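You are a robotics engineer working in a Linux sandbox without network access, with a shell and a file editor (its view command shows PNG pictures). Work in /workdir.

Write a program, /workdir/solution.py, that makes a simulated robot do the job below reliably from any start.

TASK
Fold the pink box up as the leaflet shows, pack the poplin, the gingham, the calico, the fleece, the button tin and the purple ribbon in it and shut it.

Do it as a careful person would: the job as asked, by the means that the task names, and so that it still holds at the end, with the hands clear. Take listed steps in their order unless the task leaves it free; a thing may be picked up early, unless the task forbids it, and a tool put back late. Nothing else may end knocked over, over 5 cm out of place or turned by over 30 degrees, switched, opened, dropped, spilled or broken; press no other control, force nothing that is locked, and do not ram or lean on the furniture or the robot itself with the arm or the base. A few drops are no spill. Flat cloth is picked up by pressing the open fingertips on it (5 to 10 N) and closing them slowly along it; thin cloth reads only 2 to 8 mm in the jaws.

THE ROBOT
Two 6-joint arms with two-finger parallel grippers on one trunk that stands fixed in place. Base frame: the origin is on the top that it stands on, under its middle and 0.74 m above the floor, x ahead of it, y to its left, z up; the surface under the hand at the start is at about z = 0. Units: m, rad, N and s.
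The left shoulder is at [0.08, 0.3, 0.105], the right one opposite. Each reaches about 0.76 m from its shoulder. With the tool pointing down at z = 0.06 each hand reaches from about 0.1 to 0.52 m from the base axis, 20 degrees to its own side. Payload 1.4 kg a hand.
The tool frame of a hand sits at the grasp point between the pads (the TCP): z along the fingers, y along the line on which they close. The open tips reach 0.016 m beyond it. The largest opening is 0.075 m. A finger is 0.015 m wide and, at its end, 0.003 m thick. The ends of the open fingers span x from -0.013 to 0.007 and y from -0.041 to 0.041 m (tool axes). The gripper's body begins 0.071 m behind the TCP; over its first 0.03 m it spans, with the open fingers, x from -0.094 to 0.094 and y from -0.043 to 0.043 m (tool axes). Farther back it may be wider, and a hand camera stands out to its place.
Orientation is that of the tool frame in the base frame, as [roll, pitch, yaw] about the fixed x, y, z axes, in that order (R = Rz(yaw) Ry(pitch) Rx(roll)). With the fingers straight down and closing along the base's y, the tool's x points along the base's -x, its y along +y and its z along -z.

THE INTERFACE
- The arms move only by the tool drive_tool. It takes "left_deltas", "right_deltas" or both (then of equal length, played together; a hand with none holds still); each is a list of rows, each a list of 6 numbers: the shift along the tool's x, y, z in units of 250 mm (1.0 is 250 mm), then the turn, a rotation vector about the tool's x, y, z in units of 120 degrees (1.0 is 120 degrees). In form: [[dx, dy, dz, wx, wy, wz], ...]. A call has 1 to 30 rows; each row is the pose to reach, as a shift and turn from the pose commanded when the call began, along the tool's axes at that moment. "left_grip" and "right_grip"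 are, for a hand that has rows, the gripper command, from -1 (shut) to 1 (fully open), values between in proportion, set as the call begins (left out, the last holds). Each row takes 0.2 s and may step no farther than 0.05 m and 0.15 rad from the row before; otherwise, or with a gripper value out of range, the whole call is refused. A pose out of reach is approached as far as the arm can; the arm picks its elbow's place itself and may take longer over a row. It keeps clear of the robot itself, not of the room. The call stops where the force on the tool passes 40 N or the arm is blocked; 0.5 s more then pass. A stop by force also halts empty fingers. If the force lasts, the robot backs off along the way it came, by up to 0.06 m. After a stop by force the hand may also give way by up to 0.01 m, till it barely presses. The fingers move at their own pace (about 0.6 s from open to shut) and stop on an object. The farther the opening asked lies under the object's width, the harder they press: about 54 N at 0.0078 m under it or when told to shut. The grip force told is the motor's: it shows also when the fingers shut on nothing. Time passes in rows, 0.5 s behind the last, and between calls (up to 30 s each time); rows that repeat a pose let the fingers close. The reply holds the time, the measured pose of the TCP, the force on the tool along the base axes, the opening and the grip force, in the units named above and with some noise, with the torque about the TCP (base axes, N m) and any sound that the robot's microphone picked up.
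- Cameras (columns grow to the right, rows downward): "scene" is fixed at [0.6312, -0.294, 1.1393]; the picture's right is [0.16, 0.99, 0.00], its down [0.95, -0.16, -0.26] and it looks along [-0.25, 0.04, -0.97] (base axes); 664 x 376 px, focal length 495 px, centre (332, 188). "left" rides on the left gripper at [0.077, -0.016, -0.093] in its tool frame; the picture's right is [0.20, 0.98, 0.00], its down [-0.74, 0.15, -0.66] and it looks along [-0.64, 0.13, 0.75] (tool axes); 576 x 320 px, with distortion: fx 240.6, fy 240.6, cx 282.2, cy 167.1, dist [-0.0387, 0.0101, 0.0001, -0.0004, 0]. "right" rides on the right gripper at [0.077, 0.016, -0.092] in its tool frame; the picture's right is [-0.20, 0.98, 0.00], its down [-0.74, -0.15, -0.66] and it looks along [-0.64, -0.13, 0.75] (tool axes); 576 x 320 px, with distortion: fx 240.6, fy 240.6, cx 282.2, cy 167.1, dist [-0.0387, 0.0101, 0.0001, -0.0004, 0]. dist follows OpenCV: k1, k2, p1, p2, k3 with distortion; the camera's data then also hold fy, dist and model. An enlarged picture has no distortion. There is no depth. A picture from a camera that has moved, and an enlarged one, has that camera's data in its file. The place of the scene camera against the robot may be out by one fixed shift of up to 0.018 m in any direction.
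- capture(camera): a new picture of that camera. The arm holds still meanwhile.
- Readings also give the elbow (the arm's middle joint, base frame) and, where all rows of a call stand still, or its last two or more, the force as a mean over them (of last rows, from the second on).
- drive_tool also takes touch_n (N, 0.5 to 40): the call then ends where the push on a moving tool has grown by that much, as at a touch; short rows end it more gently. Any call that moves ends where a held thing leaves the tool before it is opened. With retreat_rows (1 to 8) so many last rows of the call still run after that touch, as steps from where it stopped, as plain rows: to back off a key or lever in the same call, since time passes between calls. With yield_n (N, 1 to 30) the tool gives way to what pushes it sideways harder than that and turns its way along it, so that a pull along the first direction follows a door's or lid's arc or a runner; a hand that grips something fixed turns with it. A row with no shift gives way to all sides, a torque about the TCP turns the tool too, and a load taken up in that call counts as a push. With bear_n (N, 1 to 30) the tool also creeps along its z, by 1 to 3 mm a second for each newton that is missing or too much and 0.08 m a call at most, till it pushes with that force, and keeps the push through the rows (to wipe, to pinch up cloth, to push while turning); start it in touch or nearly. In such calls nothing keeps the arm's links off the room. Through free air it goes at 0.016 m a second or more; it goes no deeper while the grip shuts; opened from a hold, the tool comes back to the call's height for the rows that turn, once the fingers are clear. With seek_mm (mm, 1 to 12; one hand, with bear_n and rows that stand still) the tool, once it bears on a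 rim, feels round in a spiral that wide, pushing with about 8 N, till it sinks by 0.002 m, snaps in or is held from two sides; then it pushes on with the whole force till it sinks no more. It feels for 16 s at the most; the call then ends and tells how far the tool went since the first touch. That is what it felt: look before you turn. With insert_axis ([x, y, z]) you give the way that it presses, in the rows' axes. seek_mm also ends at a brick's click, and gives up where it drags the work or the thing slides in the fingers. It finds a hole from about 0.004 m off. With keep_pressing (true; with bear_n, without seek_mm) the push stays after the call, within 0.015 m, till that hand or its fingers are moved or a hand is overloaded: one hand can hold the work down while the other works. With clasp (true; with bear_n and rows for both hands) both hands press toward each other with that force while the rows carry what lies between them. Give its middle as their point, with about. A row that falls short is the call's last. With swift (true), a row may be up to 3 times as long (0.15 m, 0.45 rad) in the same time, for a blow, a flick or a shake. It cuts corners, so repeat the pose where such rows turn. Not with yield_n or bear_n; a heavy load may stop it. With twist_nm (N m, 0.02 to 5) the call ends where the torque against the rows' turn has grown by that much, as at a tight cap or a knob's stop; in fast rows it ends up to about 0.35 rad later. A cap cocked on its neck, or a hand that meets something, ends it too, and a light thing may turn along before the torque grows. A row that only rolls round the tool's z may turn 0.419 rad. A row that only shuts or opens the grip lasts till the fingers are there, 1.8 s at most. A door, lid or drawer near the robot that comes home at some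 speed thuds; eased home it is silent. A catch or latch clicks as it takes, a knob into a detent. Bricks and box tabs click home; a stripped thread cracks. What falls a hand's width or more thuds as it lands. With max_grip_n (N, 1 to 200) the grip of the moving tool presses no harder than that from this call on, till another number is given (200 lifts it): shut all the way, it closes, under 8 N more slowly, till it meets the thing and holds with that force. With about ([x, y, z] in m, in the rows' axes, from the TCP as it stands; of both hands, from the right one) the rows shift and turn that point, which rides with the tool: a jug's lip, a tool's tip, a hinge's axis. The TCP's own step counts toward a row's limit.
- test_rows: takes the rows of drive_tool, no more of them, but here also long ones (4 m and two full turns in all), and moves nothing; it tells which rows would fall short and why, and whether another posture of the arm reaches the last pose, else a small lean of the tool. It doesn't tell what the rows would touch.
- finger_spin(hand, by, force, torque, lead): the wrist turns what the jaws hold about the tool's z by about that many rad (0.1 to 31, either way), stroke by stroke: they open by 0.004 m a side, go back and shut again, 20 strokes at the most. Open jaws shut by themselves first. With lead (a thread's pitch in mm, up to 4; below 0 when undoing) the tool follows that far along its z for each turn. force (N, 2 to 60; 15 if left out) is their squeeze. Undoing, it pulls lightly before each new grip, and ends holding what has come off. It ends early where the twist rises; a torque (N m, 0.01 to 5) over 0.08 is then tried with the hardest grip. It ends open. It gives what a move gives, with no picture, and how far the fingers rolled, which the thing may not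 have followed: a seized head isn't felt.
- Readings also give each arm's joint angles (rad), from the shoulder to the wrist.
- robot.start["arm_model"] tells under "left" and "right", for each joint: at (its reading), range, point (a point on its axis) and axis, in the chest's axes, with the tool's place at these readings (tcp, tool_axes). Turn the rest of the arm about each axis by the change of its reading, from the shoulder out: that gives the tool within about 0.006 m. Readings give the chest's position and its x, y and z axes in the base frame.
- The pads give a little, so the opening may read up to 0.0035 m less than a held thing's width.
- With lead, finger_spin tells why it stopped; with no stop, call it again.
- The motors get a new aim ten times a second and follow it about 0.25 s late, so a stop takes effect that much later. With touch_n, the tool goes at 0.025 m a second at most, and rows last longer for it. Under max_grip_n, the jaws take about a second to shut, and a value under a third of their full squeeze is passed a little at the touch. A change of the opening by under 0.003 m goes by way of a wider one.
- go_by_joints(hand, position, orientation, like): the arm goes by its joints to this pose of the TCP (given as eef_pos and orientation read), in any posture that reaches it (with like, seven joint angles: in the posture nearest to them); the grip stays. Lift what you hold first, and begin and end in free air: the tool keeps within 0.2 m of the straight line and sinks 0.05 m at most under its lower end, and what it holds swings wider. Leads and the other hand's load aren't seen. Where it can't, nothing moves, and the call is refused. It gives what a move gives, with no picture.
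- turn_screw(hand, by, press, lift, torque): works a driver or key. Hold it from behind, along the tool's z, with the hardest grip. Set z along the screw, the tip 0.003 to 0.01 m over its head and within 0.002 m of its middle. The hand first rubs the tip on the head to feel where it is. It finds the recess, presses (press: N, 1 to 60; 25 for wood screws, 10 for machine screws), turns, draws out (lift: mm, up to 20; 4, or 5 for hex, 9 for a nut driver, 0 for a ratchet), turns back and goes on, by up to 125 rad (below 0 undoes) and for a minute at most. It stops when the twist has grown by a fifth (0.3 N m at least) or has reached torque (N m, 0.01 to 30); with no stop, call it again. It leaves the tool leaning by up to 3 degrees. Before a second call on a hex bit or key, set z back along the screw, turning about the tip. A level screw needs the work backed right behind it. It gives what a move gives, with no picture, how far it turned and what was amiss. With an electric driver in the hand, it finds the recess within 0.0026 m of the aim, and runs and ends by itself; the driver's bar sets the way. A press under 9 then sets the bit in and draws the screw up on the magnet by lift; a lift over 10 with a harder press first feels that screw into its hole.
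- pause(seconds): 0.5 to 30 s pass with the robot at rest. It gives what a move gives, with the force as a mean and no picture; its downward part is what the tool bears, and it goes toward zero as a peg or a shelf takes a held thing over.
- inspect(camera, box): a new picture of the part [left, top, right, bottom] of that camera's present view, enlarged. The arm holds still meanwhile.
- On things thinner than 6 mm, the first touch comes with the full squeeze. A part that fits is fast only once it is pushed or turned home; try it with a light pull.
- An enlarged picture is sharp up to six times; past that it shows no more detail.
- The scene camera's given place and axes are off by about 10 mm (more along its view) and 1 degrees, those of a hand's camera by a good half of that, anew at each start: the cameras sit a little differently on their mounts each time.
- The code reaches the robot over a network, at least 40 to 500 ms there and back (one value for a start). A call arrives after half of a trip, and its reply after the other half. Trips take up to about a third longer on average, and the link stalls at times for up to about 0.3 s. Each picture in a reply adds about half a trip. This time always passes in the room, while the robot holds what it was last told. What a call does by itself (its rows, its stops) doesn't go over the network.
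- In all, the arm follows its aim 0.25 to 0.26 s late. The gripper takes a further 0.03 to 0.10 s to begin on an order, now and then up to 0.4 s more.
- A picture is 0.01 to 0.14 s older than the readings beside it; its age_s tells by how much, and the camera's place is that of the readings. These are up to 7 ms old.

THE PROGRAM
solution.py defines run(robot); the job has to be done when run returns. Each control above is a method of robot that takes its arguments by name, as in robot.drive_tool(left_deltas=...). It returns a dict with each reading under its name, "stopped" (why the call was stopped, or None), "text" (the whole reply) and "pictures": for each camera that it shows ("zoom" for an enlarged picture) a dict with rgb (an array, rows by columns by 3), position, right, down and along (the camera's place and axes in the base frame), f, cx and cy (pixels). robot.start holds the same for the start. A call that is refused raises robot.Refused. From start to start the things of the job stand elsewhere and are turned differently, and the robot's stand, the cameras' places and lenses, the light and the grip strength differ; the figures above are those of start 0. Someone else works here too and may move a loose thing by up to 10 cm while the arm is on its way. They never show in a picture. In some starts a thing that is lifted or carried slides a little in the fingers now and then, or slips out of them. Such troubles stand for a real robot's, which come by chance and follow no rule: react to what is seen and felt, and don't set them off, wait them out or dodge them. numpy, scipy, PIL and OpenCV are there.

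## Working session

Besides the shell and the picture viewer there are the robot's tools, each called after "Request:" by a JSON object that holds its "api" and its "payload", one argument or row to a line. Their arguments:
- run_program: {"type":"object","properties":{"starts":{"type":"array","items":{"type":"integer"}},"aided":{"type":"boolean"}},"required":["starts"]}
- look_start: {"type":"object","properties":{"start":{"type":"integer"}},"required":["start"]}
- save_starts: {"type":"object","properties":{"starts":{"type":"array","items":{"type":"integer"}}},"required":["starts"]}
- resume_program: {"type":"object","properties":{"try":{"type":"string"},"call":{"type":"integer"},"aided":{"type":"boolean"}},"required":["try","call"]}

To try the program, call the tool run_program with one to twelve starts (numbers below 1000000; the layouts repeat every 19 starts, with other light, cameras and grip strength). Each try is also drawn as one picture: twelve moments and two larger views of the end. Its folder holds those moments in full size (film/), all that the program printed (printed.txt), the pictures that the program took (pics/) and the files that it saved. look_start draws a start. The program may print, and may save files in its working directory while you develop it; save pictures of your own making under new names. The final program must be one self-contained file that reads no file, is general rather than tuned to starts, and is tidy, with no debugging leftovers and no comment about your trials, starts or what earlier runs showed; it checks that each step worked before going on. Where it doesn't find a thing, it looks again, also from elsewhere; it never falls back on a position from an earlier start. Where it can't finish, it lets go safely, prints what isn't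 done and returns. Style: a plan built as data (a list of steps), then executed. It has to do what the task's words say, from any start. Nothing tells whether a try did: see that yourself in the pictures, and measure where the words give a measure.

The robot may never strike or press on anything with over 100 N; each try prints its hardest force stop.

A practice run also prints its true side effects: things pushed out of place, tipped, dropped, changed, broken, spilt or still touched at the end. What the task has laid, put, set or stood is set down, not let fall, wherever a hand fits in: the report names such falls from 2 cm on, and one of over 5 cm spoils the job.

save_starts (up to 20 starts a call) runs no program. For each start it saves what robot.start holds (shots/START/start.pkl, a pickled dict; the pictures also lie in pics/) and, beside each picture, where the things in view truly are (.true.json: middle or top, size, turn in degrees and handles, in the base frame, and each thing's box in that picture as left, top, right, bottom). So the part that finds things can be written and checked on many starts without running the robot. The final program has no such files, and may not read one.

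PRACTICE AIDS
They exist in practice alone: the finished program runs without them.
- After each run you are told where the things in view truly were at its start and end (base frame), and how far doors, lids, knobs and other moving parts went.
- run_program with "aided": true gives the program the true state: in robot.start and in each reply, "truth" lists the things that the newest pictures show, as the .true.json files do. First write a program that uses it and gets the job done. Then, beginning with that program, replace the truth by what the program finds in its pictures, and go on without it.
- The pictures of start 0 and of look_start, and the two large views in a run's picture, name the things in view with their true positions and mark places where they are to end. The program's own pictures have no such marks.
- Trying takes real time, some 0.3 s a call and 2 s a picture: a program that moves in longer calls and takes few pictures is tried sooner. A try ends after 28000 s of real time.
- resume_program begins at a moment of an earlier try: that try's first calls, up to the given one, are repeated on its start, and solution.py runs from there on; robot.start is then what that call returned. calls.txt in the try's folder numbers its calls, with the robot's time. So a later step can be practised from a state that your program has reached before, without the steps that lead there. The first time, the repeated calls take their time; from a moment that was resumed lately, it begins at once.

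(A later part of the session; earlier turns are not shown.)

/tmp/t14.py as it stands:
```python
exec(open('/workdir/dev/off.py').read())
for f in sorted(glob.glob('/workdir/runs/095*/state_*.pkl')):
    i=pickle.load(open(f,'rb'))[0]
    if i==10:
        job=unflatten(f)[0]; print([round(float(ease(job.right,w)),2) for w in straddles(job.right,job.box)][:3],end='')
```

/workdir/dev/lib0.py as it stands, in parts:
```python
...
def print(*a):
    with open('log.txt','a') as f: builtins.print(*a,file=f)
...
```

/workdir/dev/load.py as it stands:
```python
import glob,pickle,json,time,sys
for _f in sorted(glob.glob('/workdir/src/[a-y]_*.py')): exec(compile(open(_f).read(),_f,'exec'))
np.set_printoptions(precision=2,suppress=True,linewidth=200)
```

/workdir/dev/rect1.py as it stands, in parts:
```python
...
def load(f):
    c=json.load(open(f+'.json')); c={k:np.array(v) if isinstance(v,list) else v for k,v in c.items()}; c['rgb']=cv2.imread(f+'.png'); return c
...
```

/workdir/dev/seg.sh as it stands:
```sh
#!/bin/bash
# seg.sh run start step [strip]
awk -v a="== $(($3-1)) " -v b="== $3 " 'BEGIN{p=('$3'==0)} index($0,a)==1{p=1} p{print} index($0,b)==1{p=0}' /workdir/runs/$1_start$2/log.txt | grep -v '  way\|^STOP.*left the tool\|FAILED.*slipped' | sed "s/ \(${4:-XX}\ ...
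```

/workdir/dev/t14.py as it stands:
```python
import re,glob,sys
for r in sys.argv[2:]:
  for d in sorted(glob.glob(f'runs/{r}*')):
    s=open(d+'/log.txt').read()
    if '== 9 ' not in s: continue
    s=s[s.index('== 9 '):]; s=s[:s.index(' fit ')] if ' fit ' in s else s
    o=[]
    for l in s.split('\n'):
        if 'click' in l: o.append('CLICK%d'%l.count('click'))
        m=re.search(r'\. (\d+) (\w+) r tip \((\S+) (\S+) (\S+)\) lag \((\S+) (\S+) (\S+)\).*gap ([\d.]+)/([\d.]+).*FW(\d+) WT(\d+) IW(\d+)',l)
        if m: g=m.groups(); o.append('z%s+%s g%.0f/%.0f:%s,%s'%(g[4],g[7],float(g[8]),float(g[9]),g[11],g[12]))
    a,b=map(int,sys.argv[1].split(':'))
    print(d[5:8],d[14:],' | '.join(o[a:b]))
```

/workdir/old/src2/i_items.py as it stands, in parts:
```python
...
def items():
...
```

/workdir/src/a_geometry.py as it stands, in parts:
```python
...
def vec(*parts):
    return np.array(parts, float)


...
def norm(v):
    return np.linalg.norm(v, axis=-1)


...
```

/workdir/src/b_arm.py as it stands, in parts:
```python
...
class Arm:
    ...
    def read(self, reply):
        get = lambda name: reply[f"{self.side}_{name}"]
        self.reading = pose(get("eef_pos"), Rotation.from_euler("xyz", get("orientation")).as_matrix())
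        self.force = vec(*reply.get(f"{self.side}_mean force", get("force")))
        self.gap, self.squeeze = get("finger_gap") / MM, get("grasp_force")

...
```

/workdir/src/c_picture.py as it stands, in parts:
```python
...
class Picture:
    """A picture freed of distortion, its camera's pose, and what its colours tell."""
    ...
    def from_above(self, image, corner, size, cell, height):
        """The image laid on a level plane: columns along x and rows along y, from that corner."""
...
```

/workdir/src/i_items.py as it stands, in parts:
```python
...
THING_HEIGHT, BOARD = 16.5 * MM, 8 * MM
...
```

```bash
cd /workdir && dev/seg.sh 101 111 10 'LBE\|RBE' | head -14; echo; dev/seg.sh 101 111 9 'LBE\|RBE' | tail -8; echo; dev/seg.sh 101 109 18 'LBE\|RBE\|LS\|RS\|LFE\|RFE\|FW\|WT\|IW' | head -44
```

```text
== 9 bend the front wall over call 344 t 601.8
  chk 348 0.69 d7/0.3 E[353 -396 -173.9] | T[364 -398 -173.0 0] LS85 RS85 LFE86 RFE89 FW49 WT39
FAILED 348 check_box the box has moved
 fit 352 0.76 d1/0.2 E[352 -388 -174.0] | T[364 -398 -173.0 0] LS85 RS85 LFE86 RFE89 FW49 WT39
  chk 356 0.69 d8/0.1 E[353 -396 -173.9] | T[364 -398 -173.0 0] LS85 RS85 LFE86 RFE89 FW49 WT39
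FAILED 356 check_box the box has moved
 fit 360 0.77 d0/0.1 E[352 -387 -174.1] | T[364 -398 -173.0 0] LS85 RS85 LFE86 RFE89 FW49 WT39
  chk 364 0.72 d8/0.1 E[353 -395 -174.0] | T[364 -398 -173.0 0] LS85 RS85 LFE86 RFE89 FW49 WT39
FAILED 364 check_box the box has moved
 fit 368 0.76 d0/0.1 E[352 -387 -174.0] | T[364 -398 -173.0 0] LS85 RS85 LFE86 RFE89 FW49 WT39
  chk 372 0.69 d8/0.0 E[353 -395 -174.0] | T[364 -398 -173.0 0] LS85 RS85 LFE86 RFE89 FW49 WT39
FAILED 372 check_box the box has moved
 fit 376 0.77 d0/0.0 E[352 -387 -174.0] | T[364 -398 -173.0 0] LS85 RS85 LFE86 RFE89 FW49 WT39
  chk 380 0.71 d8/0.1 E[353 -396 -173.9] | T[364 -398 -173.0 0] LS85 RS85 LFE86 RFE89 FW49 WT39

   . 333 pinch r tip (-1 -98 35) lag (-1 -2 0) F (0 -0 1) gap 23.4/0.0 T[362 -397 -173.0 0] LS85 RS85 LFE86 RFE89 FW51
   . 334 pinch r tip (-0 -98 35) lag (-0 -2 -0) F (0 -0 0) gap 2.1/58.5 T[362 -397 -173.0 0] LS85 RS85 LFE86 RFE89 FW51 IW2
   . 335 pinch r tip (-2 -85 38) lag (-2 -3 12) F (1 1 4) gap 2.1/58.8 T[363 -397 -173.0 0] LS85 RS85 LFE86 RFE89 FW61 WT74 IW10
   . 337 pinch r tip (-2 -95 36) lag (-2 -1 1) F (-1 -0 2) gap 2.1/59.0 T[364 -398 -173.0 0] LS85 RS85 LFE86 RFE89 FW49 WT44 IW3
   . 338 grip r tip (-0 -95 35) lag (-0 -1 -0) F (-0 0 0) gap 22.0/0.1 T[364 -398 -173.0 0] LS85 RS85 LFE86 RFE89 FW49 WT39
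   . 339 pinch r tip (1 -90 90) lag (1 -1 -3) F (1 -1 -1) gap 22.0/0.1 T[364 -398 -173.0 0] LS85 RS85 LFE86 RFE89 FW49 WT39
 fit 343 0.76 d2/0.3 E[352 -388 -174.2] WT31 | T[364 -398 -173.0 0] LS85 RS85 LFE86 RFE89 FW49 WT39
== 9 bend the front wall over call 344 t 601.8

== 17 pack the poplin call 573 t 1189.4
   .see 578 gingham 0.81 (361 86 8) 52 d (6 -2) | T ('(352 86 16)', -129.0, 0)
  see 578 gingham 0.85 (360 84 8) 52 d (-1 -2) | T ('(352 86 16)', -129.0, 0)
   . 580 settle r tip (-254 74 58) lag (-1 0 2) F (-4 4 1) gap 61.9/0.1 T[303 -173 -85.0 0] BW33 FL89
   . 581 settle r tip (-251 73 51) lag (2 -1 -5) F (-2 2 1) gap 61.9/0.1 T[303 -173 -85.0 0] BW33
   . 582 settle r tip (-253 74 58) lag (-1 0 2) F (-2 2 1) gap 61.9/0.0 T[303 -173 -85.0 0] BW33 FL89
   . 583 pick r tip (-251 73 13) lag (1 -1 -0) F (-1 2 1) gap 61.9/0.0 T[303 -173 -85.0 0] BW33
   . 584 grip r tip (-251 73 15) lag (1 -1 2) F (1 -1 -0) gap 43.4/23.4 T[303 -173 -85.0 0] BW33
   . 585 transfer r tip (-253 75 59) lag (-0 1 3) F (1 -1 -1) gap 43.4/23.5 T[303 -173 -85.0 0] BW33 FL89
   . 586 transfer r tip (1 3 55) lag (1 -2 -1) F (-0 1 -0) gap 43.4/23.4 T[303 -173 -85.0 0] BW33
   . 587 settle r tip (1 4 55) lag (1 -1 -1) F (-1 -1 -1) gap 43.4/23.7 T[303 -173 -85.0 0] BW33
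   . 588 settle r tip (0 5 57) lag (0 0 1) F (0 -1 1) gap 43.4/23.3 T[303 -173 -85.0 0] BW33
  chk 591 0.79 d1/0.5 E[309 -174 -85.3] | T[303 -173 -85.0 0] BW33
  see 591 gingham 0.42 (318 -173 52) 0 d (4 1) | T ('(310 -172 61)', -176.0, 0)
   . 592 transfer r tip (0 5 57) lag (0 0 1) F (0 -0 -0) gap 43.4/23.3 T[303 -173 -85.0 0] BW33
   . 593 set_down r tip (-0 6 11) lag (-0 1 3) F (0 0 1) gap 43.4/24.1 T[303 -173 -85.0 0] BW33
   . 594 grip r tip (-1 7 11) lag (-1 2 3) F (-0 0 0) gap 51.5/0.0 T[303 -173 -85.0 0] BW33
   . 595 set_down r tip (-0 5 55) lag (-0 0 -1) F (0 0 -2) gap 51.5/0.0 T[303 -173 -85.0 0] BW33
   . 596 grip r tip (0 5 55) lag (0 0 -1) F (-0 1 -0) gap 75.1/0.2 T[303 -173 -85.0 0] BW33
   .see 598 gingham 0.45 (317 -161 3) 7 d (3 13) | T ('(311 -171 11)', -176.0, 0)
  see 598 gingham 0.46 (316 -161 3) 7 d (-1 -1) | T ('(311 -171 11)', -176.0, 0)
FAILED 598 transfer the gingham does not lie where it was put
   . 599 let_go r tip (0 5 55) lag (0 -0 -0) F (0 -0 -1) gap 75.1/0.1 T[303 -173 -85.0 0] BW33
   . 600 let_go r tip (1 -2 104) lag (0 1 -1) F (1 -1 -0) gap 75.1/0.1 T[303 -173 -85.0 0] BW33
 fit 604 0.90 d1/0.6 E[309 -174 -85.4] BW32 | T[303 -173 -85.0 0] BW33 RW51
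FAILED 604 pass_on the gingham is out of reach
 fit 608 0.89 d1/0.2 E[309 -174 -85.3] BW32 | T[303 -173 -85.0 0] BW33 RW51
FAILED 608 pass_on the gingham is out of reach
 fit 612 0.89 d0/0.1 E[309 -174 -85.3] BW32 | T[303 -173 -85.0 0] BW33 RW51
FAILED 612 pass_on the gingham is out of reach
 fit 616 0.89 d0/0.1 E[309 -174 -85.2] BW32 | T[303 -173 -85.0 0] BW33 RW51
FAILED 616 pass_on the gingham is out of reach
 fit 620 0.88 d0/0.0 E[310 -174 -85.2] BW32 | T[303 -173 -85.0 0] BW33 RW51
FAILED 620 pass_on the gingham is out of reach
Trace pass_on:1755 < pack:1765 < carry_out:1880 <run_path>.Failed: the gingham is out of reach
```

```bash
cd /workdir && dev/seg.sh 101 47 23 'LBE\|RBE\|LS\|RS\|LFE\|RFE\|FW\|WT\|IW' | head -24; grep -A3 '== 22' runs/101_start47/log.txt | head -3; grep 'way' runs/101_start47/log.txt | tail -5; echo; dev/seg.sh 101 47 10 'LBE\|RBE\|LS\|RS\|LFE\|RFE' | sed -n 12,30p;  dev/seg.sh 101 108 10 'LBE\|RBE\|LS\|RS\|LFE\|RFE' | sed -n 13,26p; grep -B8 -A6 'STOP 107' runs/101_start45/log.txt | cut -c1-170
```

```text
== 22 pack the purple ribbon call 779 t 1706.4
 fit 783 0.86 d4/1.1 E[309 -263 -84.9] BW32 LID3 RW54 LW44 | T[317 -266 -85.0 0] BW34 LW40
  chk 787 0.86 d1/0.5 E[309 -265 -84.5] | T[317 -266 -85.0 0] BW34 LW40 RW51 FL89
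  chk 792 0.81 d0/0.3 E[309 -263 -85.2] | T[317 -266 -85.0 0] RW51 FL89
NOTE 793 left hand out of reach, approached as far as the arm can: row 4 (row 4: the arm would meet the other arm; short by 0.01 m and 0.0 rad)
FAILED 793 move_together a move was cut short (out of reach)
   . 793 swing_lid l tip (-61 -61 62) lag (0 0 0) F (0 -0 1) gap 50.0/0.1 T[317 -266 -85.0 0] RW51 FL89
   . 794 let_go l tip (-61 -61 61) lag (-0 0 -0) F (-1 -0 1) gap 70.0/0.0 T[317 -266 -85.0 0] RW51 FL89
NOTE 795 left hand out of reach, approached as far as the arm can: row 1 (row 1: the arm would meet the other arm; short by 0.003 m and 0.0 rad)
FAILED 795 move_together a move was cut short (out of reach)
   . 795 let_go l tip (-63 -62 62) lag (0 0 0) F (-3 0 -1) gap 70.0/0.0 T[317 -266 -85.0 0] RW51 FL89
   . 796 let_go l tip (-62 -61 61) lag (1 1 -1) F (0 -0 -0) gap 75.0/0.0 T[317 -266 -85.0 0] RW51 FL89
NOTE 797 left hand out of reach, approached as far as the arm can: row 1 (row 1: the arm would meet the other arm; short by 0.012 m and 0.0 rad)
FAILED 797 move_together a move was cut short (out of reach)
   . 797 let_go l tip (-62 -61 61) lag (0 0 0) F (-0 -0 0) gap 75.0/0.1 T[317 -266 -85.0 0] RW51 FL89
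   . 798 let_go l tip (-62 -61 61) lag (0 0 -0) F (-0 -1 -0) gap 75.0/0.0 T[317 -266 -85.0 0] RW51 FL89
NOTE 799 left hand out of reach, approached as far as the arm can: row 1 (row 1: the arm would meet the other arm; short by 0.012 m and 0.0 rad)
FAILED 799 move_together a move was cut short (out of reach)
   . 799 let_go l tip (-62 -61 61) lag (0 0 0) F (0 -0 0) gap 75.0/0.1 T[317 -266 -85.0 0] RW51 FL89
   . 800 let_go l tip (-62 -61 61) lag (-0 0 0) F (0 -0 0) gap 75.0/0.0 T[317 -266 -85.0 0] RW51 FL89
NOTE 801 left hand out of reach, approached as far as the arm can: row 1 (row 1: the arm would meet the other arm; short by 0.012 m and 0.0 rad)
FAILED 801 move_together a move was cut short (out of reach)
   . 801 let_go l tip (-62 -61 61) lag (0 0 0) F (-0 0 0) gap 75.0/0.1 T[317 -266 -85.0 0] RW51 FL89
   . 802 let_go l tip (-62 -60 61) lag (0 0 -0) F (-0 0 0) gap 75.0/0.1 T[317 -266 -85.0 0] RW51 FL89
== 22 pack the purple ribbon call 779 t 1706.4
 fit 783 0.86 d4/1.1 E[309 -263 -84.9] BW32 LID3 RW54 LW44 | T[317 -266 -85.0 0] LS92 FW89 WT88 IW91 LBE90 BW34 LW40
  way cages left 1 0.20
  way cages left 1 0.20
  way cages right 4 0.22
  way cages right 4 0.22
  way swings right 6 0.32
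  way holds left 1 0.29

   . 370 brush r tip (-1 -60 13) lag (0 0 0) F (-2 -1 3) gap 34.8/4.2 T[371 -399 -173.0 0] FW88 WT96 IW40
   . 371 brush r tip (-1 -59 13) lag (-3 2 8) F (0 -0 4) gap 31.3/2.6 T[371 -400 -173.0 0] FW88 WT98 IW45
   . 372 brush r tip (-1 -60 13) lag (0 0 0) F (0 -1 -0) gap 26.5/3.0 T[371 -402 -173.0 0] FW88 WT97 IW52
   . 373 brush r tip (-1 -60 12) lag (0 0 0) F (-0 -1 0) gap 23.1/3.3 T[372 -403 -173.0 0] FW88 WT97 IW57
   . 374 brush r tip (-1 -59 12) lag (0 0 0) F (-0 -0 0) gap 23.1/3.6 T[372 -403 -173.0 0] FW88 WT97 IW58
   . 375 brush r tip (-1 -60 11) lag (-1 1 1) F (-1 1 2) gap 23.1/3.2 T[372 -403 -173.0 0] FW88 WT98 IW58
   . 376 brush r tip (-1 -60 11) lag (-1 1 1) F (-1 0 1) gap 23.1/2.6 T[372 -403 -173.0 0] FW88 WT98 IW58
   . 377 brush r tip (-1 -61 11) lag (-1 1 1) F (-0 -0 2) gap 8.7/37.4 T[373 -408 -172.0 0] FW90 WT73 IW107
   . 378 brush r tip (-1 -61 10) lag (-10 4 33) F (0 -0 21) gap 8.7/36.8 T[373 -408 -172.0 0] FW90 WT73 IW107
   . 379 brush r tip (-1 -61 10) lag (-10 4 33) F (0 -0 21) gap 8.7/37.0 T[373 -408 -172.0 0] FW90 WT74 IW107
   . 380 brush r tip (-1 -61 10) lag (-10 4 33) F (0 0 20) gap 8.7/37.1 T[373 -408 -172.0 0] FW90 WT74 IW107
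STOP 381 stopped in row 2 (right hand): the force on the tool passed its limit at 40 N (the readings are from after the stop); the commanded pose is now the me
FAILED 381 move_together a move was cut short (stopped in row 2 (right hand): the force on the tool passed its limit at 40 N (the readings are from after the stop); the c
   . 381 brush r tip (0 -62 4) lag (0 0 0) F (-1 0 20) gap 12.2/0.1 T[372 -407 -172.0 0] FW89 WT78 IW101
   . 382 brush r tip (0 -62 3) lag (0 0 -0) F (-0 0 0) gap 12.2/0.0 T[372 -407 -172.0 0] FW89 WT78 IW101
   . 383 brush r tip (0 -62 3) lag (0 0 -0) F (1 0 0) gap 14.3/0.0 T[372 -407 -172.0 0] FW89 WT78 IW101
   . 384 brush r tip (0 -62 6) lag (0 -1 -4) F (0 -0 -0) gap 14.3/0.1 T[372 -407 -172.0 0] FW89 WT78 IW101
   . 385 brush r tip (0 -62 7) lag (0 -1 -3) F (-0 -0 0) gap 8.3/59.0 T[373 -407 -172.0 0] FW90 WT79 IW102
   . 386 brush r tip (0 -62 5) lag (-9 4 29) F (1 -1 18) gap 8.3/59.0 T[373 -407 -172.0 0] FW90 WT79 IW102
   . 402 brush r tip (1 -60 17) lag (-6 3 10) F (2 -1 7) gap 29.7/4.0 T[350 -383 -175.0 0] FW91 WT99 IW39
   . 403 brush r tip (2 -62 10) lag (-5 2 7) F (0 -1 4) gap 22.7/18.8 T[349 -385 -175.0 0] FW90 WT97 IW57
   . 404 brush r tip (2 -61 11) lag (2 0 1) F (-0 0 1) gap 23.3/4.2 T[349 -385 -175.0 0] FW90 WT97 IW57
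   . 405 brush r tip (2 -61 11) lag (2 0 1) F (1 -0 1) gap 23.3/3.6 T[349 -385 -175.0 0] FW90 WT97 IW57
   . 406 brush r tip (1 -59 12) lag (1 2 2) F (0 -0 1) gap 8.8/33.2 T[350 -394 -175.0 0] FW90 WT73 IW108
   . 407 brush r tip (2 -62 9) lag (-19 8 27) F (1 1 19) gap 8.8/33.1 T[350 -394 -175.0 0] FW90 WT74 IW107
   . 408 brush r tip (2 -62 9) lag (-19 8 27) F (1 1 19) gap 8.8/33.2 T[350 -394 -175.0 0] FW90 WT74 IW107
   . 409 brush r tip (2 -62 9) lag (-19 8 27) F (1 1 19) gap 8.8/33.2 T[350 -394 -175.0 0] FW90 WT74 IW107
STOP 410 stopped in row 2 (right hand): the force on the tool passed its limit at 40 N (the readings are from after the stop); the commanded pose is now the me
FAILED 410 move_together a move was cut short (stopped in row 2 (right hand): the force on the tool passed its limit at 40 N (the readings are from after the stop); the c
   . 410 brush r tip (5 -61 2) lag (0 0 0) F (-1 1 18) gap 12.8/1.3 T[350 -393 -175.0 0] FW89 WT78 IW100
   . 411 brush r tip (5 -62 2) lag (-0 -0 -0) F (-0 -0 2) gap 13.0/0.1 T[350 -393 -175.0 0] FW89 WT78 IW100
   . 412 brush r tip (5 -62 3) lag (-0 -1 0) F (0 -0 1) gap 13.9/0.0 T[350 -393 -175.0 0] FW89 WT79 IW100
   . 413 brush r tip (2 -63 7) lag (2 -1 -3) F (1 -0 -1) gap 13.9/0.0 T[350 -392 -175.0 0] FW89 WT79 IW100
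== 0 find the blank call 92 t 157.7
  way slides right 7 0.14
  chk 96 0.94 d0/0.1 E[286 -310 -157.3] | T[293 -303 -157.0 0]
   . 97 slide r tip (74 19 2) lag (-28 16 10) F (-3 2 5) gap 74.6/0.0 T[236 -301 -158.0 0]
   . 98 slide r tip (72 22 44) lag (-0 3 1) F (1 -1 -0) gap 75.0/0.1 T[235 -301 -158.0 0]
 fit 102 0.94 d8/0.8 E[228 -308 -158.0] | T[235 -301 -158.0 0]
  way slides right 3 0.11
  chk 106 0.92 d0/0.1 E[228 -309 -158.0] | T[235 -301 -158.0 0]
STOP 107 stopped in row 6 (right hand): the force on the tool passed its limit at 40 N (the readings are from after the stop); the commanded pose is now the me
FAILED 107 move_together a move was cut short (stopped in row 6 (right hand): the force on the tool passed its limit at 40 N (the readings are from after the stop); the c
   . 107 slide r tip (-120 -55 3) lag (0 0 0) F (-0 -0 -0) gap 75.0/0.1 T[235 -301 -158.0 0]
   . 108 let_go r tip (-120 -55 3) lag (0 0 0) F (0 -0 -0) gap 75.0/0.1 T[235 -301 -158.0 0]
   . 109 let_go r tip (-121 -55 50) lag (-1 -0 -2) F (1 0 -0) gap 75.0/0.1 T[235 -301 -158.0 0]
 fit 113 0.94 d0/0.0 E[228 -308 -157.9] | T[235 -301 -158.0 0]
  way slides right 3 0.11
```

```bash
cd /workdir && python3 dev/t14.py 12:34 101 | cut -c1-520; cat dev/off.py
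```

```text
101 107 z11+1 g22/10:97,59 | z12+2 g22/4:97,59 | z12+2 g8/50:71,109 | z10+29 g8/50:71,109 | z9+28 g9/18:78,102 | CLICK2 | z5+24 g9/11:82,99 | z6+2 g9/12:82,99 | z6+2 g14/0:81,98 | z6+2 g22/0:81,98 | z56+-4 g22/0:81,98
101 108 z11+1 g23/4:97,57 | z12+2 g9/33:73,108 | z9+27 g9/33:74,107 | z9+27 g9/33:74,107 | z9+27 g9/33:74,107 | z2+0 g13/1:78,100 | z2+-0 g13/0:78,100 | z3+0 g14/0:79,100 | z7+-3 g14/0:79,100 | z7+-3 g8/60:79,101 | z5+23 g8/59:79,101 | CLICK2 | z5+23 g9/21:80,100 | z7+2 g9/21:80,100 | z5+1 g14/0:80,99 | z4+-1 g22/0:80,99 | z56+-4 g22/0:80,99
101 109 z15+5 g14/43:76,93 | z10+26 g12/34:72,101 | z10+26 g10/22:70,107 | z10+26 g10/21:70,108 | z10+26 g10/21:70,108 | z12+0 g10/6:70,108 | z11+2 g10/6:70,108 | z11+2 g15/3:71,99 | z11+1 g14/2:72,99 | z12+2 g8/50:70,110 | z9+28 g8/50:71,110 | CLICK2 | z8+26 g9/14:80,100 | z10+2 g9/14:80,100 | z10+2 g14/0:80,99 | z10+2 g22/0:80,99 | z58+-2 g22/0:80,99
101 111 
101 115 z14+4 g24/3:98,53 | z7+12 g24/4:98,58 | z9+-1 g24/4:98,58 | z9+-1 g8/54:73,108 | z7+26 g8/54:73,107 | CLICK2 | z6+25 g9/15:80,100 | z7+1 g9/15:80,100 | z7+1 g14/0:80,99 | z7+1 g22/0:80,99 | z57+-3 g22/0:80,99
101 41 z11+1 g24/5:98,55 | z13+3 g9/46:71,109 | z9+27 g9/46:72,108 | CLICK2 | z8+26 g9/18:80,100 | z10+2 g9/18:80,100 | z9+1 g14/0:80,99 | z9+1 g22/0:80,99 | z59+-1 g22/0:80,99
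101 42 z12+2 g23/2:88,66 | z12+2 g9/45:72,108 | z11+33 g9/46:72,108 | CLICK2 | z10+32 g9/18:80,100 | z12+1 g9/18:80,100 | z11+1 g14/0:80,99 | z10+0 g22/0:80,99 | z56+-4 g22/0:80,99
101 43 z14+0 g23/4:98,54 | z14+0 g23/4:98,54 | z13+0 g23/3:98,54 | z13+3 g23/4:98,54 | z10+16 g23/5:98,56 | z11+1 g23/4:98,56 | z11+1 g8/44:72,108 | z10+32 g8/44:73,108 | CLICK2 | z6+28 g9/15:82,99 | z7+1 g9/15:82,99 | z6+1 g14/0:81,98 | z6+1 g22/0:81,98 | z58+-2 g22/0:81,98
101 45 z9+15 g24/4:98,55 | z10+0 g24/5:98,56 | z11+1 g8/50:74,106 | z9+31 g8/50:74,106 | CLICK2 | z3+25 g9/14:82,99 | z4+1 g9/14:82,99 | z4+0 g14/0:81,98 | z3+-1 g22/0:81,98 | z57+-3 g22/0:81,98
101 47 z12+0 g23/4:97,58 | z11+1 g23/3:98,58 | z11+1 g23/3:98,58 | z11+1 g9/37:73,107 | z10+33 g9/37:73,107 | z10+33 g9/37:74,107 | z10+33 g9/37:74,107 | z4+0 g12/0:78,101 | z3+-0 g12/0:78,101 | z3+-0 g14/0:78,101 | z6+-4 g14/0:78,101 | z7+-3 g8/59:79,102 | z5+29 g8/59:79,102 | CLICK2 | z5+28 g9/15:81,100 | z6+1 g9/16:81,100 | z5+0 g14/0:80,98 | z4+-2 g22/0:80,98 | z55+-5 g22/0:80,98
101 49 z11+0 g23/4:98,59 | z11+1 g23/4:98,59 | z11+1 g23/5:98,59 | z11+1 g9/47:71,109 | z9+29 g9/47:72,109 | CLICK2 | z8+28 g9/13:81,100 | z10+2 g9/14:81,100 | z10+2 g14/0:80,98 | z10+1 g22/0:80,98 | z58+-2 g22/0:80,98
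101 57 z10+0 g22/9:96,61 | z11+1 g8/54:72,109 | z9+28 g8/54:72,108 | CLICK2 | z8+27 g9/19:80,100 | z10+2 g9/20:80,100 | z8+-0 g14/0:80,99 | z7+-1 g22/0:80,99 | z55+-5 g22/0:80,99
exec(open('/workdir/dev/load.py').read())
import os
_h=open('/workdir/dev/harness.py').read(); exec(_h[:_h.index('_fitted=Box.fitted')]); exec(_h[_h.index('def why'):_h.index('def run(')])
def log(*a): print(*a)
def state(run,call):
    f=[f for f in glob.glob(f'/workdir/runs/{run}*/state_*.pkl') if pickle.load(open(f,'rb'))[1]==call][0]; return unflatten(f)[0]
def why(arm,Ts):
    o=[]
    for T in Ts:
        q=arm.joints(T); m=np.minimum(q-JOINT_LOW,JOINT_HIGH-q); s=arm.slack(T); o.append((round(float(s),2),'post' if s<m.min()-1e-9 else 'J%d'%(m.argmin()+1),len(o)))
    return min(o)
exec(open('/workdir/dev/clash.py').read())
```

```bash
cd /workdir && S='LBE\|RBE\|LS\|RS\|LFE\|RFE\|FW\|WT\|IW\|BW\|FL\|RW\|LW'; dev/seg.sh 101 45 21 "$S" | grep -v 'settle\|let_go\| fit\|chk' | sed 's/ T\[.*//' | cut -c1-110 | head -64; echo; dev/seg.sh 101 107 21 "$S" | grep -v 'settle\|let_go\| fit\|chk' | sed 's/ T\[.*//' | cut -c1-110 | head -18
```

```text
== 20 pack the fleece call 768 t 1432.1
   .see 773 button tin 0.59 (212 95 8) 150 d (-5 9) | T ('(213 91 17)', -30.0, 0)
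  see 773 button tin 0.57 (212 96 8) 150 d (-1 1) | T ('(213 91 17)', -30.0, 0)
   . 775 pick r tip (-278 -81 25) lag (-1 -1 13) F (-1 -0 5) gap 61.9/0.2
FAILED 775 pick the fingers do not get down beside the button tin
   .see 786 button tin 0.36 (201 79 8) -30 d (-11 -16) | T ('(208 88 17)', -30.0, 0)
  see 786 button tin 0.36 (214 84 8) 90 d (13 5) | T ('(208 88 17)', -30.0, 0)
   .see 790 button tin 0.59 (206 92 8) 150 d (-8 8) | T ('(208 88 17)', -30.0, 0)
  see 790 button tin 0.60 (207 91 8) 150 d (1 -1) | T ('(208 88 17)', -30.0, 0)
   . 793 pick r tip (-273 -87 24) lag (0 -0 12) F (-3 0 8) gap 61.9/0.1
FAILED 793 pick the fingers do not get down beside the button tin
   .see 804 button tin 0.31 (210 79 8) 75 d (3 -12) | T ('(206 86 17)', -30.0, 0)
  see 804 button tin 0.36 (211 84 8) 90 d (1 5) | T ('(206 86 17)', -30.0, 0)
   .see 808 button tin 0.61 (205 90 8) 150 d (-6 6) | T ('(206 86 17)', -30.0, 0)
  see 808 button tin 0.59 (198 79 8) -30 d (-7 -11) | T ('(206 86 17)', -30.0, 0)
   . 811 pick r tip (-263 -98 14) lag (-1 -0 2) F (0 -0 -0) gap 61.9/0.0
   . 812 grip r tip (-263 -98 13) lag (-1 -1 1) F (0 -0 0) gap 42.8/21.7
   . 813 transfer r tip (-261 -98 51) lag (0 -1 -4) F (-0 1 0) gap 42.8/21.8
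   . 814 transfer r tip (57 -22 55) lag (-1 -0 -0) F (-0 1 -0) gap 42.8/21.6
  see 817 button tin 0.43 (305 -230 51) 105 d (13 5) | T ('(299 -227 60)', -49.0, 0)
   . 818 transfer r tip (62 -34 54) lag (-0 1 -1) F (-1 1 1) gap 42.8/21.7
   . 819 set_down r tip (62 -34 9) lag (-1 1 2) F (0 -1 1) gap 42.8/21.7
   . 820 grip r tip (61 -32 9) lag (-1 3 2) F (0 0 0) gap 50.8/0.0
   . 821 set_down r tip (58 -23 53) lag (0 -1 -2) F (-0 0 -1) gap 50.8/0.1
   . 822 grip r tip (57 -22 55) lag (-1 0 -0) F (0 -1 -1) gap 74.8/0.1
   .see 824 button tin 0.77 (279 -240 3) -45 d (-14 -4) | T ('(287 -233 12)', -51.0, 0)
  see 824 button tin 0.73 (280 -241 3) -45 d (1 -1) | T ('(287 -233 12)', -51.0, 0)
FAILED 824 transfer the button tin does not lie where it was put
   .see 833 button tin 0.78 (280 -241 3) -45 d (0 0) | T ('(287 -233 12)', -51.0, 0)
  see 833 button tin 0.72 (280 -242 3) -45 d (1 -1) | T ('(287 -233 12)', -51.0, 0)
   . 836 pick r tip (62 -29 7) lag (-1 -0 -0) F (-0 1 0) gap 51.8/0.0
   . 837 grip r tip (62 -30 5) lag (-1 -2 -2) F (0 -1 -0) gap 43.0/21.2
   . 838 transfer r tip (64 -28 52) lag (1 0 -3) F (-1 2 0) gap 43.0/20.7
   . 839 transfer r tip (59 -23 53) lag (1 -1 -2) F (0 -1 -1) gap 43.0/21.1
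  see 843 button tin 0.51 (282 -224 51) -150 d (-4 13) | T ('(292 -227 61)', 20.0, 0)
   . 844 transfer r tip (71 -18 55) lag (-0 0 0) F (-1 1 -0) gap 43.0/21.5
   . 845 set_down r tip (71 -21 8) lag (-0 -2 1) F (0 -1 1) gap 43.0/21.2
   . 846 grip r tip (71 -20 8) lag (-0 -1 1) F (-0 0 0) gap 50.9/0.1
   . 847 set_down r tip (60 -25 53) lag (2 -3 -2) F (-0 0 -0) gap 50.9/0.0
   . 848 grip r tip (60 -24 55) lag (2 -2 -0) F (1 -0 -0) gap 74.9/0.0
   .see 850 button tin 0.74 (289 -247 3) 15 d (3 -11) | T ('(295 -239 12)', 21.0, 0)
  see 850 button tin 0.76 (290 -246 3) 15 d (1 1) | T ('(295 -239 12)', 21.0, 0)
== 21 pack the button tin call 851 t 1598.4

== 20 pack the fleece call 625 t 1163.4
   .see 628 button tin 0.62 (232 80 8) -150 d (0 11) | T ('(237 87 17)', -155.0, 0)
  see 628 button tin 0.60 (233 81 8) -150 d (1 1) | T ('(237 87 17)', -155.0, 0)
   . 632 pick r tip (-339 -57 15) lag (-2 1 3) F (0 0 -0) gap 62.6/0.0
   . 634 grip r tip (-338 -58 11) lag (-1 -0 -1) F (-1 1 1) gap 42.9/22.7
   . 635 transfer r tip (-339 -57 53) lag (-2 -0 -2) F (0 -0 -1) gap 42.9/23.1
   . 636 transfer r tip (56 -25 52) lag (-2 -3 -3) F (0 -1 0) gap 42.9/21.6
  see 640 button tin 0.56 (282 -312 50) -90 d (-13 -1) | T ('(296 -304 59)', 101.0, 1)
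   . 641 transfer r tip (57 -10 54) lag (-1 -1 -1) F (0 -2 -0) gap 42.9/22.0
   . 642 set_down r tip (57 -9 7) lag (-1 -0 0) F (-0 -1 -0) gap 42.9/22.7
   . 643 grip r tip (58 -9 7) lag (-0 -0 -0) F (-0 1 0) gap 50.9/0.0
   . 644 set_down r tip (57 -23 53) lag (-1 -1 -2) F (-0 1 -2) gap 50.9/0.0
   . 645 grip r tip (57 -22 55) lag (-1 -0 -0) F (-0 -1 -0) gap 74.9/0.1
   .see 647 button tin 0.83 (307 -310 3) 105 d (12 2) | T ('(309 -304 12)', 101.0, 0)
  see 647 button tin 0.79 (308 -313 3) 105 d (1 -2) | T ('(309 -304 12)', 101.0, 0)
FAILED 647 transfer the button tin does not lie where it was put
   .see 656 button tin 0.87 (308 -313 3) 105 d (0 0) | T ('(309 -304 12)', 101.0, 0)
  see 656 button tin 0.79 (307 -310 3) 105 d (-1 2) | T ('(309 -304 12)', 101.0, 0)
```

```bash
cd /workdir && cat src/i_items.py src/c_picture.py; cat dev/load.py dev/clash.py
```

```text
# ---------------------------------------------------------------- the things to pack

THING_HEIGHT, BOARD = 16.5 * MM, 8 * MM
VIEW_CELL, THING_SPAN = 1.5 * MM, 32     # the pictures are laid out in such cells, a thing's looks in so many each way


def ramp(value, none, full):
    return np.clip((value - none) / (full - none), 0, 1)


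def colour_maps(rgb):
    """How much each cell of a view from above looks like each colour. The mat's colour is (120, 150, 133)."""
    r, g, b = cv2.split(blur(rgb, 1))
    total = r + g + b + 30
    red, yellow = (r - g) / total, (g - b) / total
    sharp = rgb.sum(2) + 30
    return {
        "white": ramp(np.hypot(red - 0.012, yellow - 0.022), 0.055, 0.03) * ramp(total, 280, 380),
        "teal": ramp(red, -0.015, -0.04) * ramp(total / cv2.dilate(total, np.ones((35, 35))), 0.62, 0.74),
        "check": ramp(blur(red - 2 * yellow, 1.5), 0.02, 0.06),
        "beige": ramp(np.hypot(red - 0.042, 0.7 * (yellow - 0.074)), 0.03, 0.015),
        "yellow": ramp(yellow, 0.1, 0.15) * ramp(red, 0.11, 0.08),
        "tan": ramp(np.hypot(red - 0.075, yellow - 0.085), 0.04, 0.02),
        "red": ramp(red - yellow, 0.03, 0.09),
        "dark": ramp(total / blur(total, 5), 0.85, 0.6),
        "print": ramp(sharp / cv2.morphologyEx(sharp, cv2.MORPH_CLOSE, np.ones((5, 5))), 0.98, 0.9),
    }


def patch(x, y, length, width):
    return lambda u, v: (abs(u - x) < length / 2) & (abs(v - y) < width / 2)


def ring(inner, outer, y=0):
    return lambda u, v: (inner <= np.hypot(u, v - y)) & (np.hypot(u, v - y) < outer)


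def cloth_looks(colour):
    def border(u, v):
        return patch(0, 0, 88, 54)(u, v) & ~patch(0, 0, 78, 44)(u, v)

    return [(colour, patch(-25, 0, 26, 42), 1), (colour, patch(25, 0, 26, 42), 1), ("white", patch(0, 0, 16, 40), 1),
            (colour, border, -0.6)]


@dataclass(eq=False)
class Thing:
    """A thing to pack. Its looks list colours, the areas (mm) that have them, and below 0 those that don't."""
    name: str
    round: bool
    looks: list
    T: np.ndarray = None        # the middle of its underside, x along its length
    found: bool = False         # whether it has been seen there since it was last handled
    slot: tuple = None          # where in the box it has been put

    def rim(self):
        """Points round the edge of its top."""
        ways = np.array([rot(Z * angle)[:, 0] for angle in range(0, 360, 10)])
        lengths = 22 if self.round else 1 / (abs(ways) / (39, 22, 1)).max(1, keepdims=True)
        return apply(self.T, ways * lengths * MM + Z * THING_HEIGHT)

    def seen_in(self, picture, middle, reach):
        """Its likeliest pose within reach of a point on the surface that bears it, and how alike it looks there."""
        size = np.int32(2 * (np.broadcast_to(reach, 2) / VIEW_CELL + THING_SPAN))
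        corner = middle[:2] - size / 2 * VIEW_CELL
        rgb = picture.from_above(picture.balanced, corner, size, VIEW_CELL, middle[2] + THING_HEIGHT)
        hidden = smoothed((rgb.max(2) < 110) & (np.ptp(rgb, axis=2) < 16), 1, 11)
        colours = {name: np.float32(np.where(hidden, 0.25, image)) for name, image in colour_maps(rgb).items()}
        cells = np.stack(np.meshgrid(*[np.arange(-THING_SPAN, THING_SPAN + 1) * VIEW_CELL / MM] * 2), -1)
        found = []
        for yaw in np.arange(24) * (15 if self.round else 7.5):
            likeness = 1
            for colour, area, weight in self.looks:
                kernel = np.float32(area(*np.moveaxis(cells @ rot(Z * yaw)[:2, :2], -1, 0)))
                share = cv2.matchTemplate(colours[colour], kernel / kernel.sum(), cv2.TM_CCORR)
                likeness = likeness * ((weight < 0) + weight * share)
            _, best, _, cell = cv2.minMaxLoc(likeness)
            found.append((best, yaw, cell))
        best, yaw, cell = max(found)
        return pose((*(corner + (vec(*cell) + THING_SPAN) * VIEW_CELL), middle[2]), rot(Z * yaw)), best


def things_to_pack():
    return [Thing("poplin", False, cloth_looks("teal")), Thing("gingham", False, cloth_looks("check")),
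            Thing("calico", False, cloth_looks("beige")), Thing("fleece", False, cloth_looks("yellow")),
            Thing("button tin", True, [("red", ring(0, 6, 6), 1), ("white", ring(10, 15, 6), 1), ("print", patch(0, -7, 24, 4), 1),
                                      ("print", ring(16, 20), -1)]),
            Thing("purple ribbon", True, [("dark", ring(0, 4.5), 1), ("tan", ring(8, 21), 1), ("tan", ring(23, 28), -0.6)])]


def layouts(things):
    """The ways left to share out the box (mm): two stacks of cloth side by side, and the round things next to them."""
    for side, stacks, row in itertools.product((-58, 58), sorted(set(itertools.permutations((0, 0, 1, 1))))[::-1],
                                               ((-22, 34), (34, -22))):
        slots = [(-side * s, 5, 3 + 16 * stacks[:i].count(s)) for i, s in enumerate(stacks)] + [(side, y, 3) for y in row]
        if all(thing.slot in (None, slot) for thing, slot in zip(things, slots)):
            yield slots


@dataclass
class Transfer:
    lean: float
    gap: float
    grasp: np.ndarray
    carry: list
    place: np.ndarray

    def __iter__(self):
        return iter([self.grasp, self.place] + self.carry)


def transfers(arm, thing, goal, walls, others):
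    """Take a thing across its width, and carry it level to a goal, just over the walls and clear of the others."""
    spins = (0, 35, -35, 70, -70) if thing.round else (0, 180)
    for lean, gap, *turns in itertools.product((0, 10, -10, 20, -20, 30, -30, 40, -40), (62, 52), spins, spins):
        hold = tip_at(Z * (4 + 6 * abs(np.sin(lean * DEG))) * MM, rot(-Y * lean) @ DOWN)
        start, end = [pose(T[:3, 3], (arm.facing(T[:3, 3]) @ DOWN if thing.round else T[:3, :3]) @ rot(Z * turn))
                      for T, turn in zip((thing.T, goal), turns)]
        if ease(arm, [start @ hold, end @ hold]) > 0 and hand_clearance(start @ hold, np.r_[walls, others], gap) > 2 * MM:
            way = [between(start, end, t) for t in np.linspace(0, 1, 8)]
            carry = [raised(T, 51 - T[2, 3] / MM) @ hold for T in way]
            if min(hand_clearance(T, np.r_[walls, others], 52) for T in [end @ hold] + carry) > MM:
                yield Transfer(lean, gap, start @ hold, carry, end @ hold)


# ---------------------------------------------------------------- pictures

MAP_CORNER, MAP_CELL = vec(-0.25, -0.95), 4 * MM
MAP = np.stack(np.meshgrid(np.arange(300), np.arange(400), 0), -1)[:, :, 0] * MAP_CELL + (*MAP_CORNER, 0)


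def sample(image, pixels):
    return map_coordinates(image, [pixels[..., 1], pixels[..., 0]], order=1, mode="nearest")


def blur(image, sigma):
    return cv2.GaussianBlur(image, (0, 0), sigma)


def grow(mask, size):
    return cv2.dilate(mask.astype(np.uint8), np.ones((size, size), np.uint8)) > 0


class Picture:
    """A picture freed of distortion, its camera's pose, and what its colours tell."""

    def __init__(self, data):
        self.f, self.centre = data["f"], vec(data["cx"], data["cy"]) - 0.5
        left, _, right = np.linalg.svd(np.c_[data["right"], data["down"], data["along"]])
        self.camera = pose(data["position"], left @ right)
        self.joints = None
        rgb = np.asarray(data["rgb"], np.float32)
        if data.get("dist") is not None:
            lens = lambda fy: vec((self.f, 0, self.centre[0]), (0, fy, self.centre[1]), (0, 0, 1))
            rgb = cv2.undistort(rgb, lens(data["fy"]), vec(*data["dist"]), None, lens(self.f))
        self.rgb = rgb
        r, g, b = cv2.split(blur(rgb, 0.8))
        total = r + g + b + 30
        self.light = np.log(total)
        self.rosy = r + b - 2 * g
        self.pink = (self.rosy > np.interp(r, (215, 245), (0.05, 0.022)) * total) & (r > b)
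        self.green = (g - r > 0.035 * total) & (g >= b)
        smooth = cv2.blur(rgb, (5, 5))
        top, colour = smooth.max(2), np.ptp(smooth, axis=2)
        distant = norm(self.camera[:3, 3]) > 0.95
        robot = ((top < 125) & (colour < 14)) | (distant & (colour < 0.13 * top) & ~self.pink)
        self.hidden = np.float32(grow(~grow(~robot, 5), 11 if distant else 15))
        self.evidence = (np.float32(self.pink) - self.green) * (1 - self.hidden)

    @property
    def mat(self):
        return self.green & (self.light < np.median(self.light[self.green]) + 0.25) if self.green.any() else self.green

    @property
    def balanced(self):
        """The picture with its colour cast and brightness evened out by those of the mat."""
        return self.rgb / np.median(self.rgb[self.green], 0) * (120, 150, 133) if self.green.any() else self.rgb

    def project(self, points):
        """The pixels of the points, and their depths."""
        local = apply(inv(self.camera), points)
        depth = np.maximum(local[..., 2], 1e-3)
        return self.centre + self.f * local[..., :2] / depth[..., None], depth

    def shows(self, pixels):
        inside = ((pixels > 4) & (pixels < vec(*self.light.shape[::-1]) - 5)).all(-1)
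        return inside & (sample(self.hidden, pixels) < 0.5)

    def mapped(self, image):
        """The image laid on the map of the table, each cell weighted by how steeply the camera looks at it."""
        pixels, depth = self.project(MAP)
        steep = self.camera[2, 3] / norm(MAP - self.camera[:3, 3])
        return sample(np.float32(image), pixels) * steep * ((depth > 0.05) & self.shows(pixels))

    def from_above(self, image, corner, size, cell, height):
        """The image laid on a level plane: columns along x and rows along y, from that corner."""
        corners = vec((0, 0), (1, 0), (1, 1), (0, 1)) * size
        pixels = self.project(np.c_[corner + corners * cell, [height] * 4])[0]
        warp = cv2.getPerspectiveTransform(np.float32(pixels), np.float32(corners))
        return cv2.warpPerspective(np.float32(image), warp, tuple(size))


import glob,pickle,json,time,sys
for _f in sorted(glob.glob('/workdir/src/[a-y]_*.py')): exec(compile(open(_f).read(),_f,'exec'))
np.set_printoptions(precision=2,suppress=True,linewidth=200)
# offline hand model: signed distance (mm, approximate) of points given in the tool frame
def hand_sdf(p,gap,side):
    x,y,z=(p*1e3).T; box=lambda *a:np.max(a,0)
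    t=np.interp(z,[-50,-12,16],[23,6,3]); ay=abs(y)-gap/2; xl=np.interp(z,[-52,-44,-35,16],[-95,-68,-52,-7])
    cy=-18 if side=='left' else 18
    return np.array([box(z-16,-70-z,x-6.5,(xl-x)*.72,-ay,ay-t),box(z+63,-88-z,x-6.5,-96-x,abs(y)-43),box(z+87,-215-z,np.hypot(x+44,y)-np.where(z<-140,50,30)),
        np.sqrt((x-85)**2+(y-cy)**2+(z+110)**2)-18,box(x-85,-20-x,np.hypot(y-cy*(x+44)/129,z+118)-6)])
PARTS=['finger','plate','motor','camera','stalk']
def panel_points(P,step=4e-3):
    lo,hi=P.outline.min(0),P.outline.max(0); g=np.array([(a,b,lo[2]) for a in np.arange(lo[0]+step/2,hi[0],step) for b in np.arange(lo[1]+step/2,hi[1],step)])
    c=np.float32(P.outline[:,:2]); return np.vstack([g[[cv2.pointPolygonTest(c,(float(a),float(b)),False)>0 for a,b,_ in g]],P.rim,P.outline])
PP={n:panel_points(P) for n,P in PANELS.items()}
def clash(arm,T,gap,box,skip=()):
    fr=box.frames(); r=[]
    for n in PANELS:
        d=hand_sdf(apply(inv(T)@fr[n],PP[n]),gap,arm.side).min(1)-1.5
        if n in skip: d[0]=99
        r.append((round(float(d.min())),AB.get(n,n),PARTS[d.argmin()]))
    hull=mm(*[(x,s*y,z) for s in(-1,1) for x,y,z in((6.5,gap/2+3,16),(-7,gap/2+3,16),(-95,gap/2+23,-52),(6.5,gap/2+23,-50),(-95,43,-87),(6.5,43,-87),(-95,43,-65),(6.5,43,-65),(100,30,-105),(88,30,-95))])
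    r.append((round(float(apply(T,hull)[:,2].min()*1e3)),'table',''))
    return sorted(r)[:2]
```

```bash
cd /workdir && cat > dev/t18.py <<'EOF'
exec(open('/workdir/dev/load.py').read())
import os
def offsets(d):
    o=[]
    for f in sorted(glob.glob(d+'/see_*.pkl')):
        name,p,middle,reach,T,l,t=pickle.load(open(f,'rb'))
        if t and l>.6 and np.max(reach)<.03 and name!='button tin' and middle[2]<.012:
            e=(T[:3,3]-t['centre'])[:2]
            if norm(e)<.03: o.append(e)
    return np.median(o,0) if o else None
def cases(tag,runs=('09[4-6]','101')):
    out=[]
    for r in runs:
      for d in sorted(glob.glob(f'/workdir/runs/{r}_*')):
        off=offsets(d)
        if off is None: continue
        for f in sorted(glob.glob(d+f'/see_*_{tag}.pkl')):
            name,p,middle,reach,T,l,t=pickle.load(open(f,'rb'))
            if t and np.max(reach)<.03: out.append((f[14:],name,p,middle,T,l,vec(*t['centre'])+(*off,0),t['yaw']))
    return out
if __name__=='__main__':
    C={tag:cases(tag) for tag in('pop','gin','cal','fle','but','pur')}; pickle.dump(C,open('/tmp/cases.pkl','wb'))
    for tag,c in C.items():
        for kind,sel in(('board',lambda z:.006<z<.01),('box',lambda z:z<.006 or .01<z<.03),('hand',lambda z:z>.03)):
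            e=np.array([norm((x[4][:3,3]-x[6])[:2])*1e3 for x in c if sel(x[3][2])]); s=np.array([norm((x[3]-x[6])[:2])*1e3 for x in c if sel(x[3][2])])
            print(tag,kind,len(e),'err',np.sort(e)[::-1][:8].round(0),'med %.1f'%np.median(e), ('true shift',np.sort(s)[::-1][:5].round(0)) if kind=='hand' else '')
EOF
python3 dev/t18.py
```

```text
pop board 59 err [53.  5.  5.  4.  4.  4.  3.  3.] med 1.9 
pop box 36 err [42. 42. 41. 40.  5.  4.  4.  3.] med 2.1 
pop hand 28 err [11.  7.  6.  6.  5.  5.  5.  5.] med 3.6 ('true shift', array([6., 5., 4., 3., 3.]))
gin board 59 err [19. 12. 11. 11. 10. 10.  8.  8.] med 2.7 
gin box 25 err [11.  8.  7.  7.  7.  6.  5.  4.] med 2.8 
gin hand 25 err [10. 10.  7.  5.  4.  3.  3.  3.] med 2.3 ('true shift', array([7., 6., 6., 5., 4.]))
cal board 61 err [482. 459. 312.  13.  10.   8.   6.   6.] med 3.1 
cal box 30 err [5. 5. 4. 4. 3. 3. 3. 3.] med 1.6 
cal hand 27 err [7. 7. 6. 6. 6. 6. 5. 5.] med 2.1 ('true shift', array([8., 6., 6., 5., 5.]))
fle board 50 err [7. 6. 5. 5. 5. 5. 5. 5.] med 1.6 
fle box 26 err [6. 5. 4. 4. 3. 3. 2. 2.] med 1.4 
fle hand 25 err [19. 16.  8.  5.  5.  5.  4.  3.] med 1.6 ('true shift', array([6., 6., 5., 4., 4.]))
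but board 77 err [232. 231. 224. 222. 216. 215. 207. 201.] med 12.3 
but box 28 err [13.  5.  5.  5.  5.  4.  4.  4.] med 2.6 
but hand 26 err [16. 12. 12. 11. 10. 10.  9.  9.] med 5.7 ('true shift', array([10., 10.,  8.,  6.,  5.]))
pur board 52 err [389. 304.  30.   4.   4.   3.   3.   3.] med 1.3 
pur box 24 err [5. 5. 4. 3. 3. 3. 3. 3.] med 2.3 
pur hand 24 err [11.  7.  7.  6.  5.  4.  4.  4.] med 2.8 ('true shift', array([6., 5., 4., 4., 3.]))
```

```bash
cd /workdir && cat > dev/t19.py <<'EOF'
exec(open('/workdir/dev/load.py').read())
C=pickle.load(open('/tmp/cases.pkl','rb'))[sys.argv[1]]
lo,hi=map(float,sys.argv[2].split(':'))
C=[x for x in C if lo<=norm((x[4][:3,3]-x[6])[:2])*1e3<hi]
ims=[]
for f,name,p,middle,T,l,tc,ty in C[::max(1,len(C)//21)][:21]:
    pic=Picture(p); h=.06; cell=2*h/180; corner=tc[:2]-h
    im=np.clip(pic.from_above(pic.balanced,corner,np.int32([180,180]),cell,middle[2]+THING_HEIGHT),0,255).astype(np.uint8)[...,::-1].copy()
    cv2.drawMarker(im,tuple(np.int32((T[:2,3]-corner)/cell)),(255,0,0),0,8); cv2.drawMarker(im,(90,90),(0,200,0),1,8)
    cv2.putText(im,'%s %.2f z%.0f'%(f.split('/')[0].replace('_start','/'),l,middle[2]*1e3),(2,12),0,.42,(0,0,255),1); ims.append(im)
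ims+=[ims[0]*0]*(-len(ims)%7)
cv2.imwrite('/tmp/s.png',np.vstack([np.hstack(ims[i:i+7]) for i in range(0,len(ims),7)]))
EOF
python3 dev/t19.py but 0:30
```

```text
(no output)
```

View /tmp/s.png

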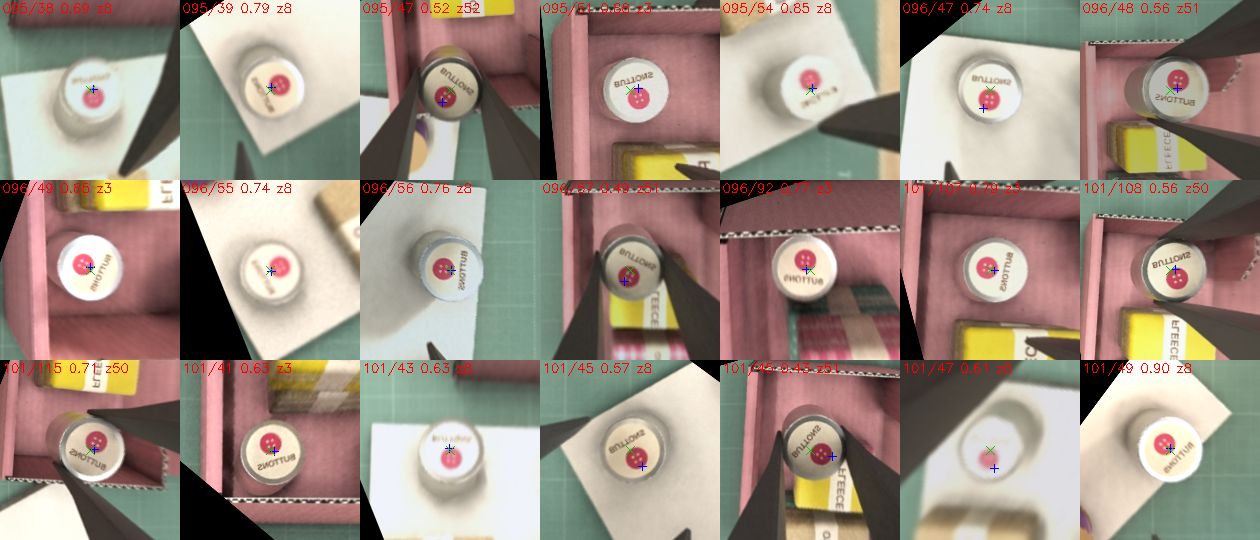

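```bash
cd /workdir && python3 dev/t19.py gin 6.5:30 && cp /tmp/s.png /tmp/a.png && python3 dev/t19.py cal 6.5:30 && python3 -c "
import cv2,numpy as np
cv2.imwrite('/tmp/s.png',np.vstack([cv2.imread('/tmp/a.png'),cv2.imread('/tmp/s.png')]))"
```

```text
(no output)
```

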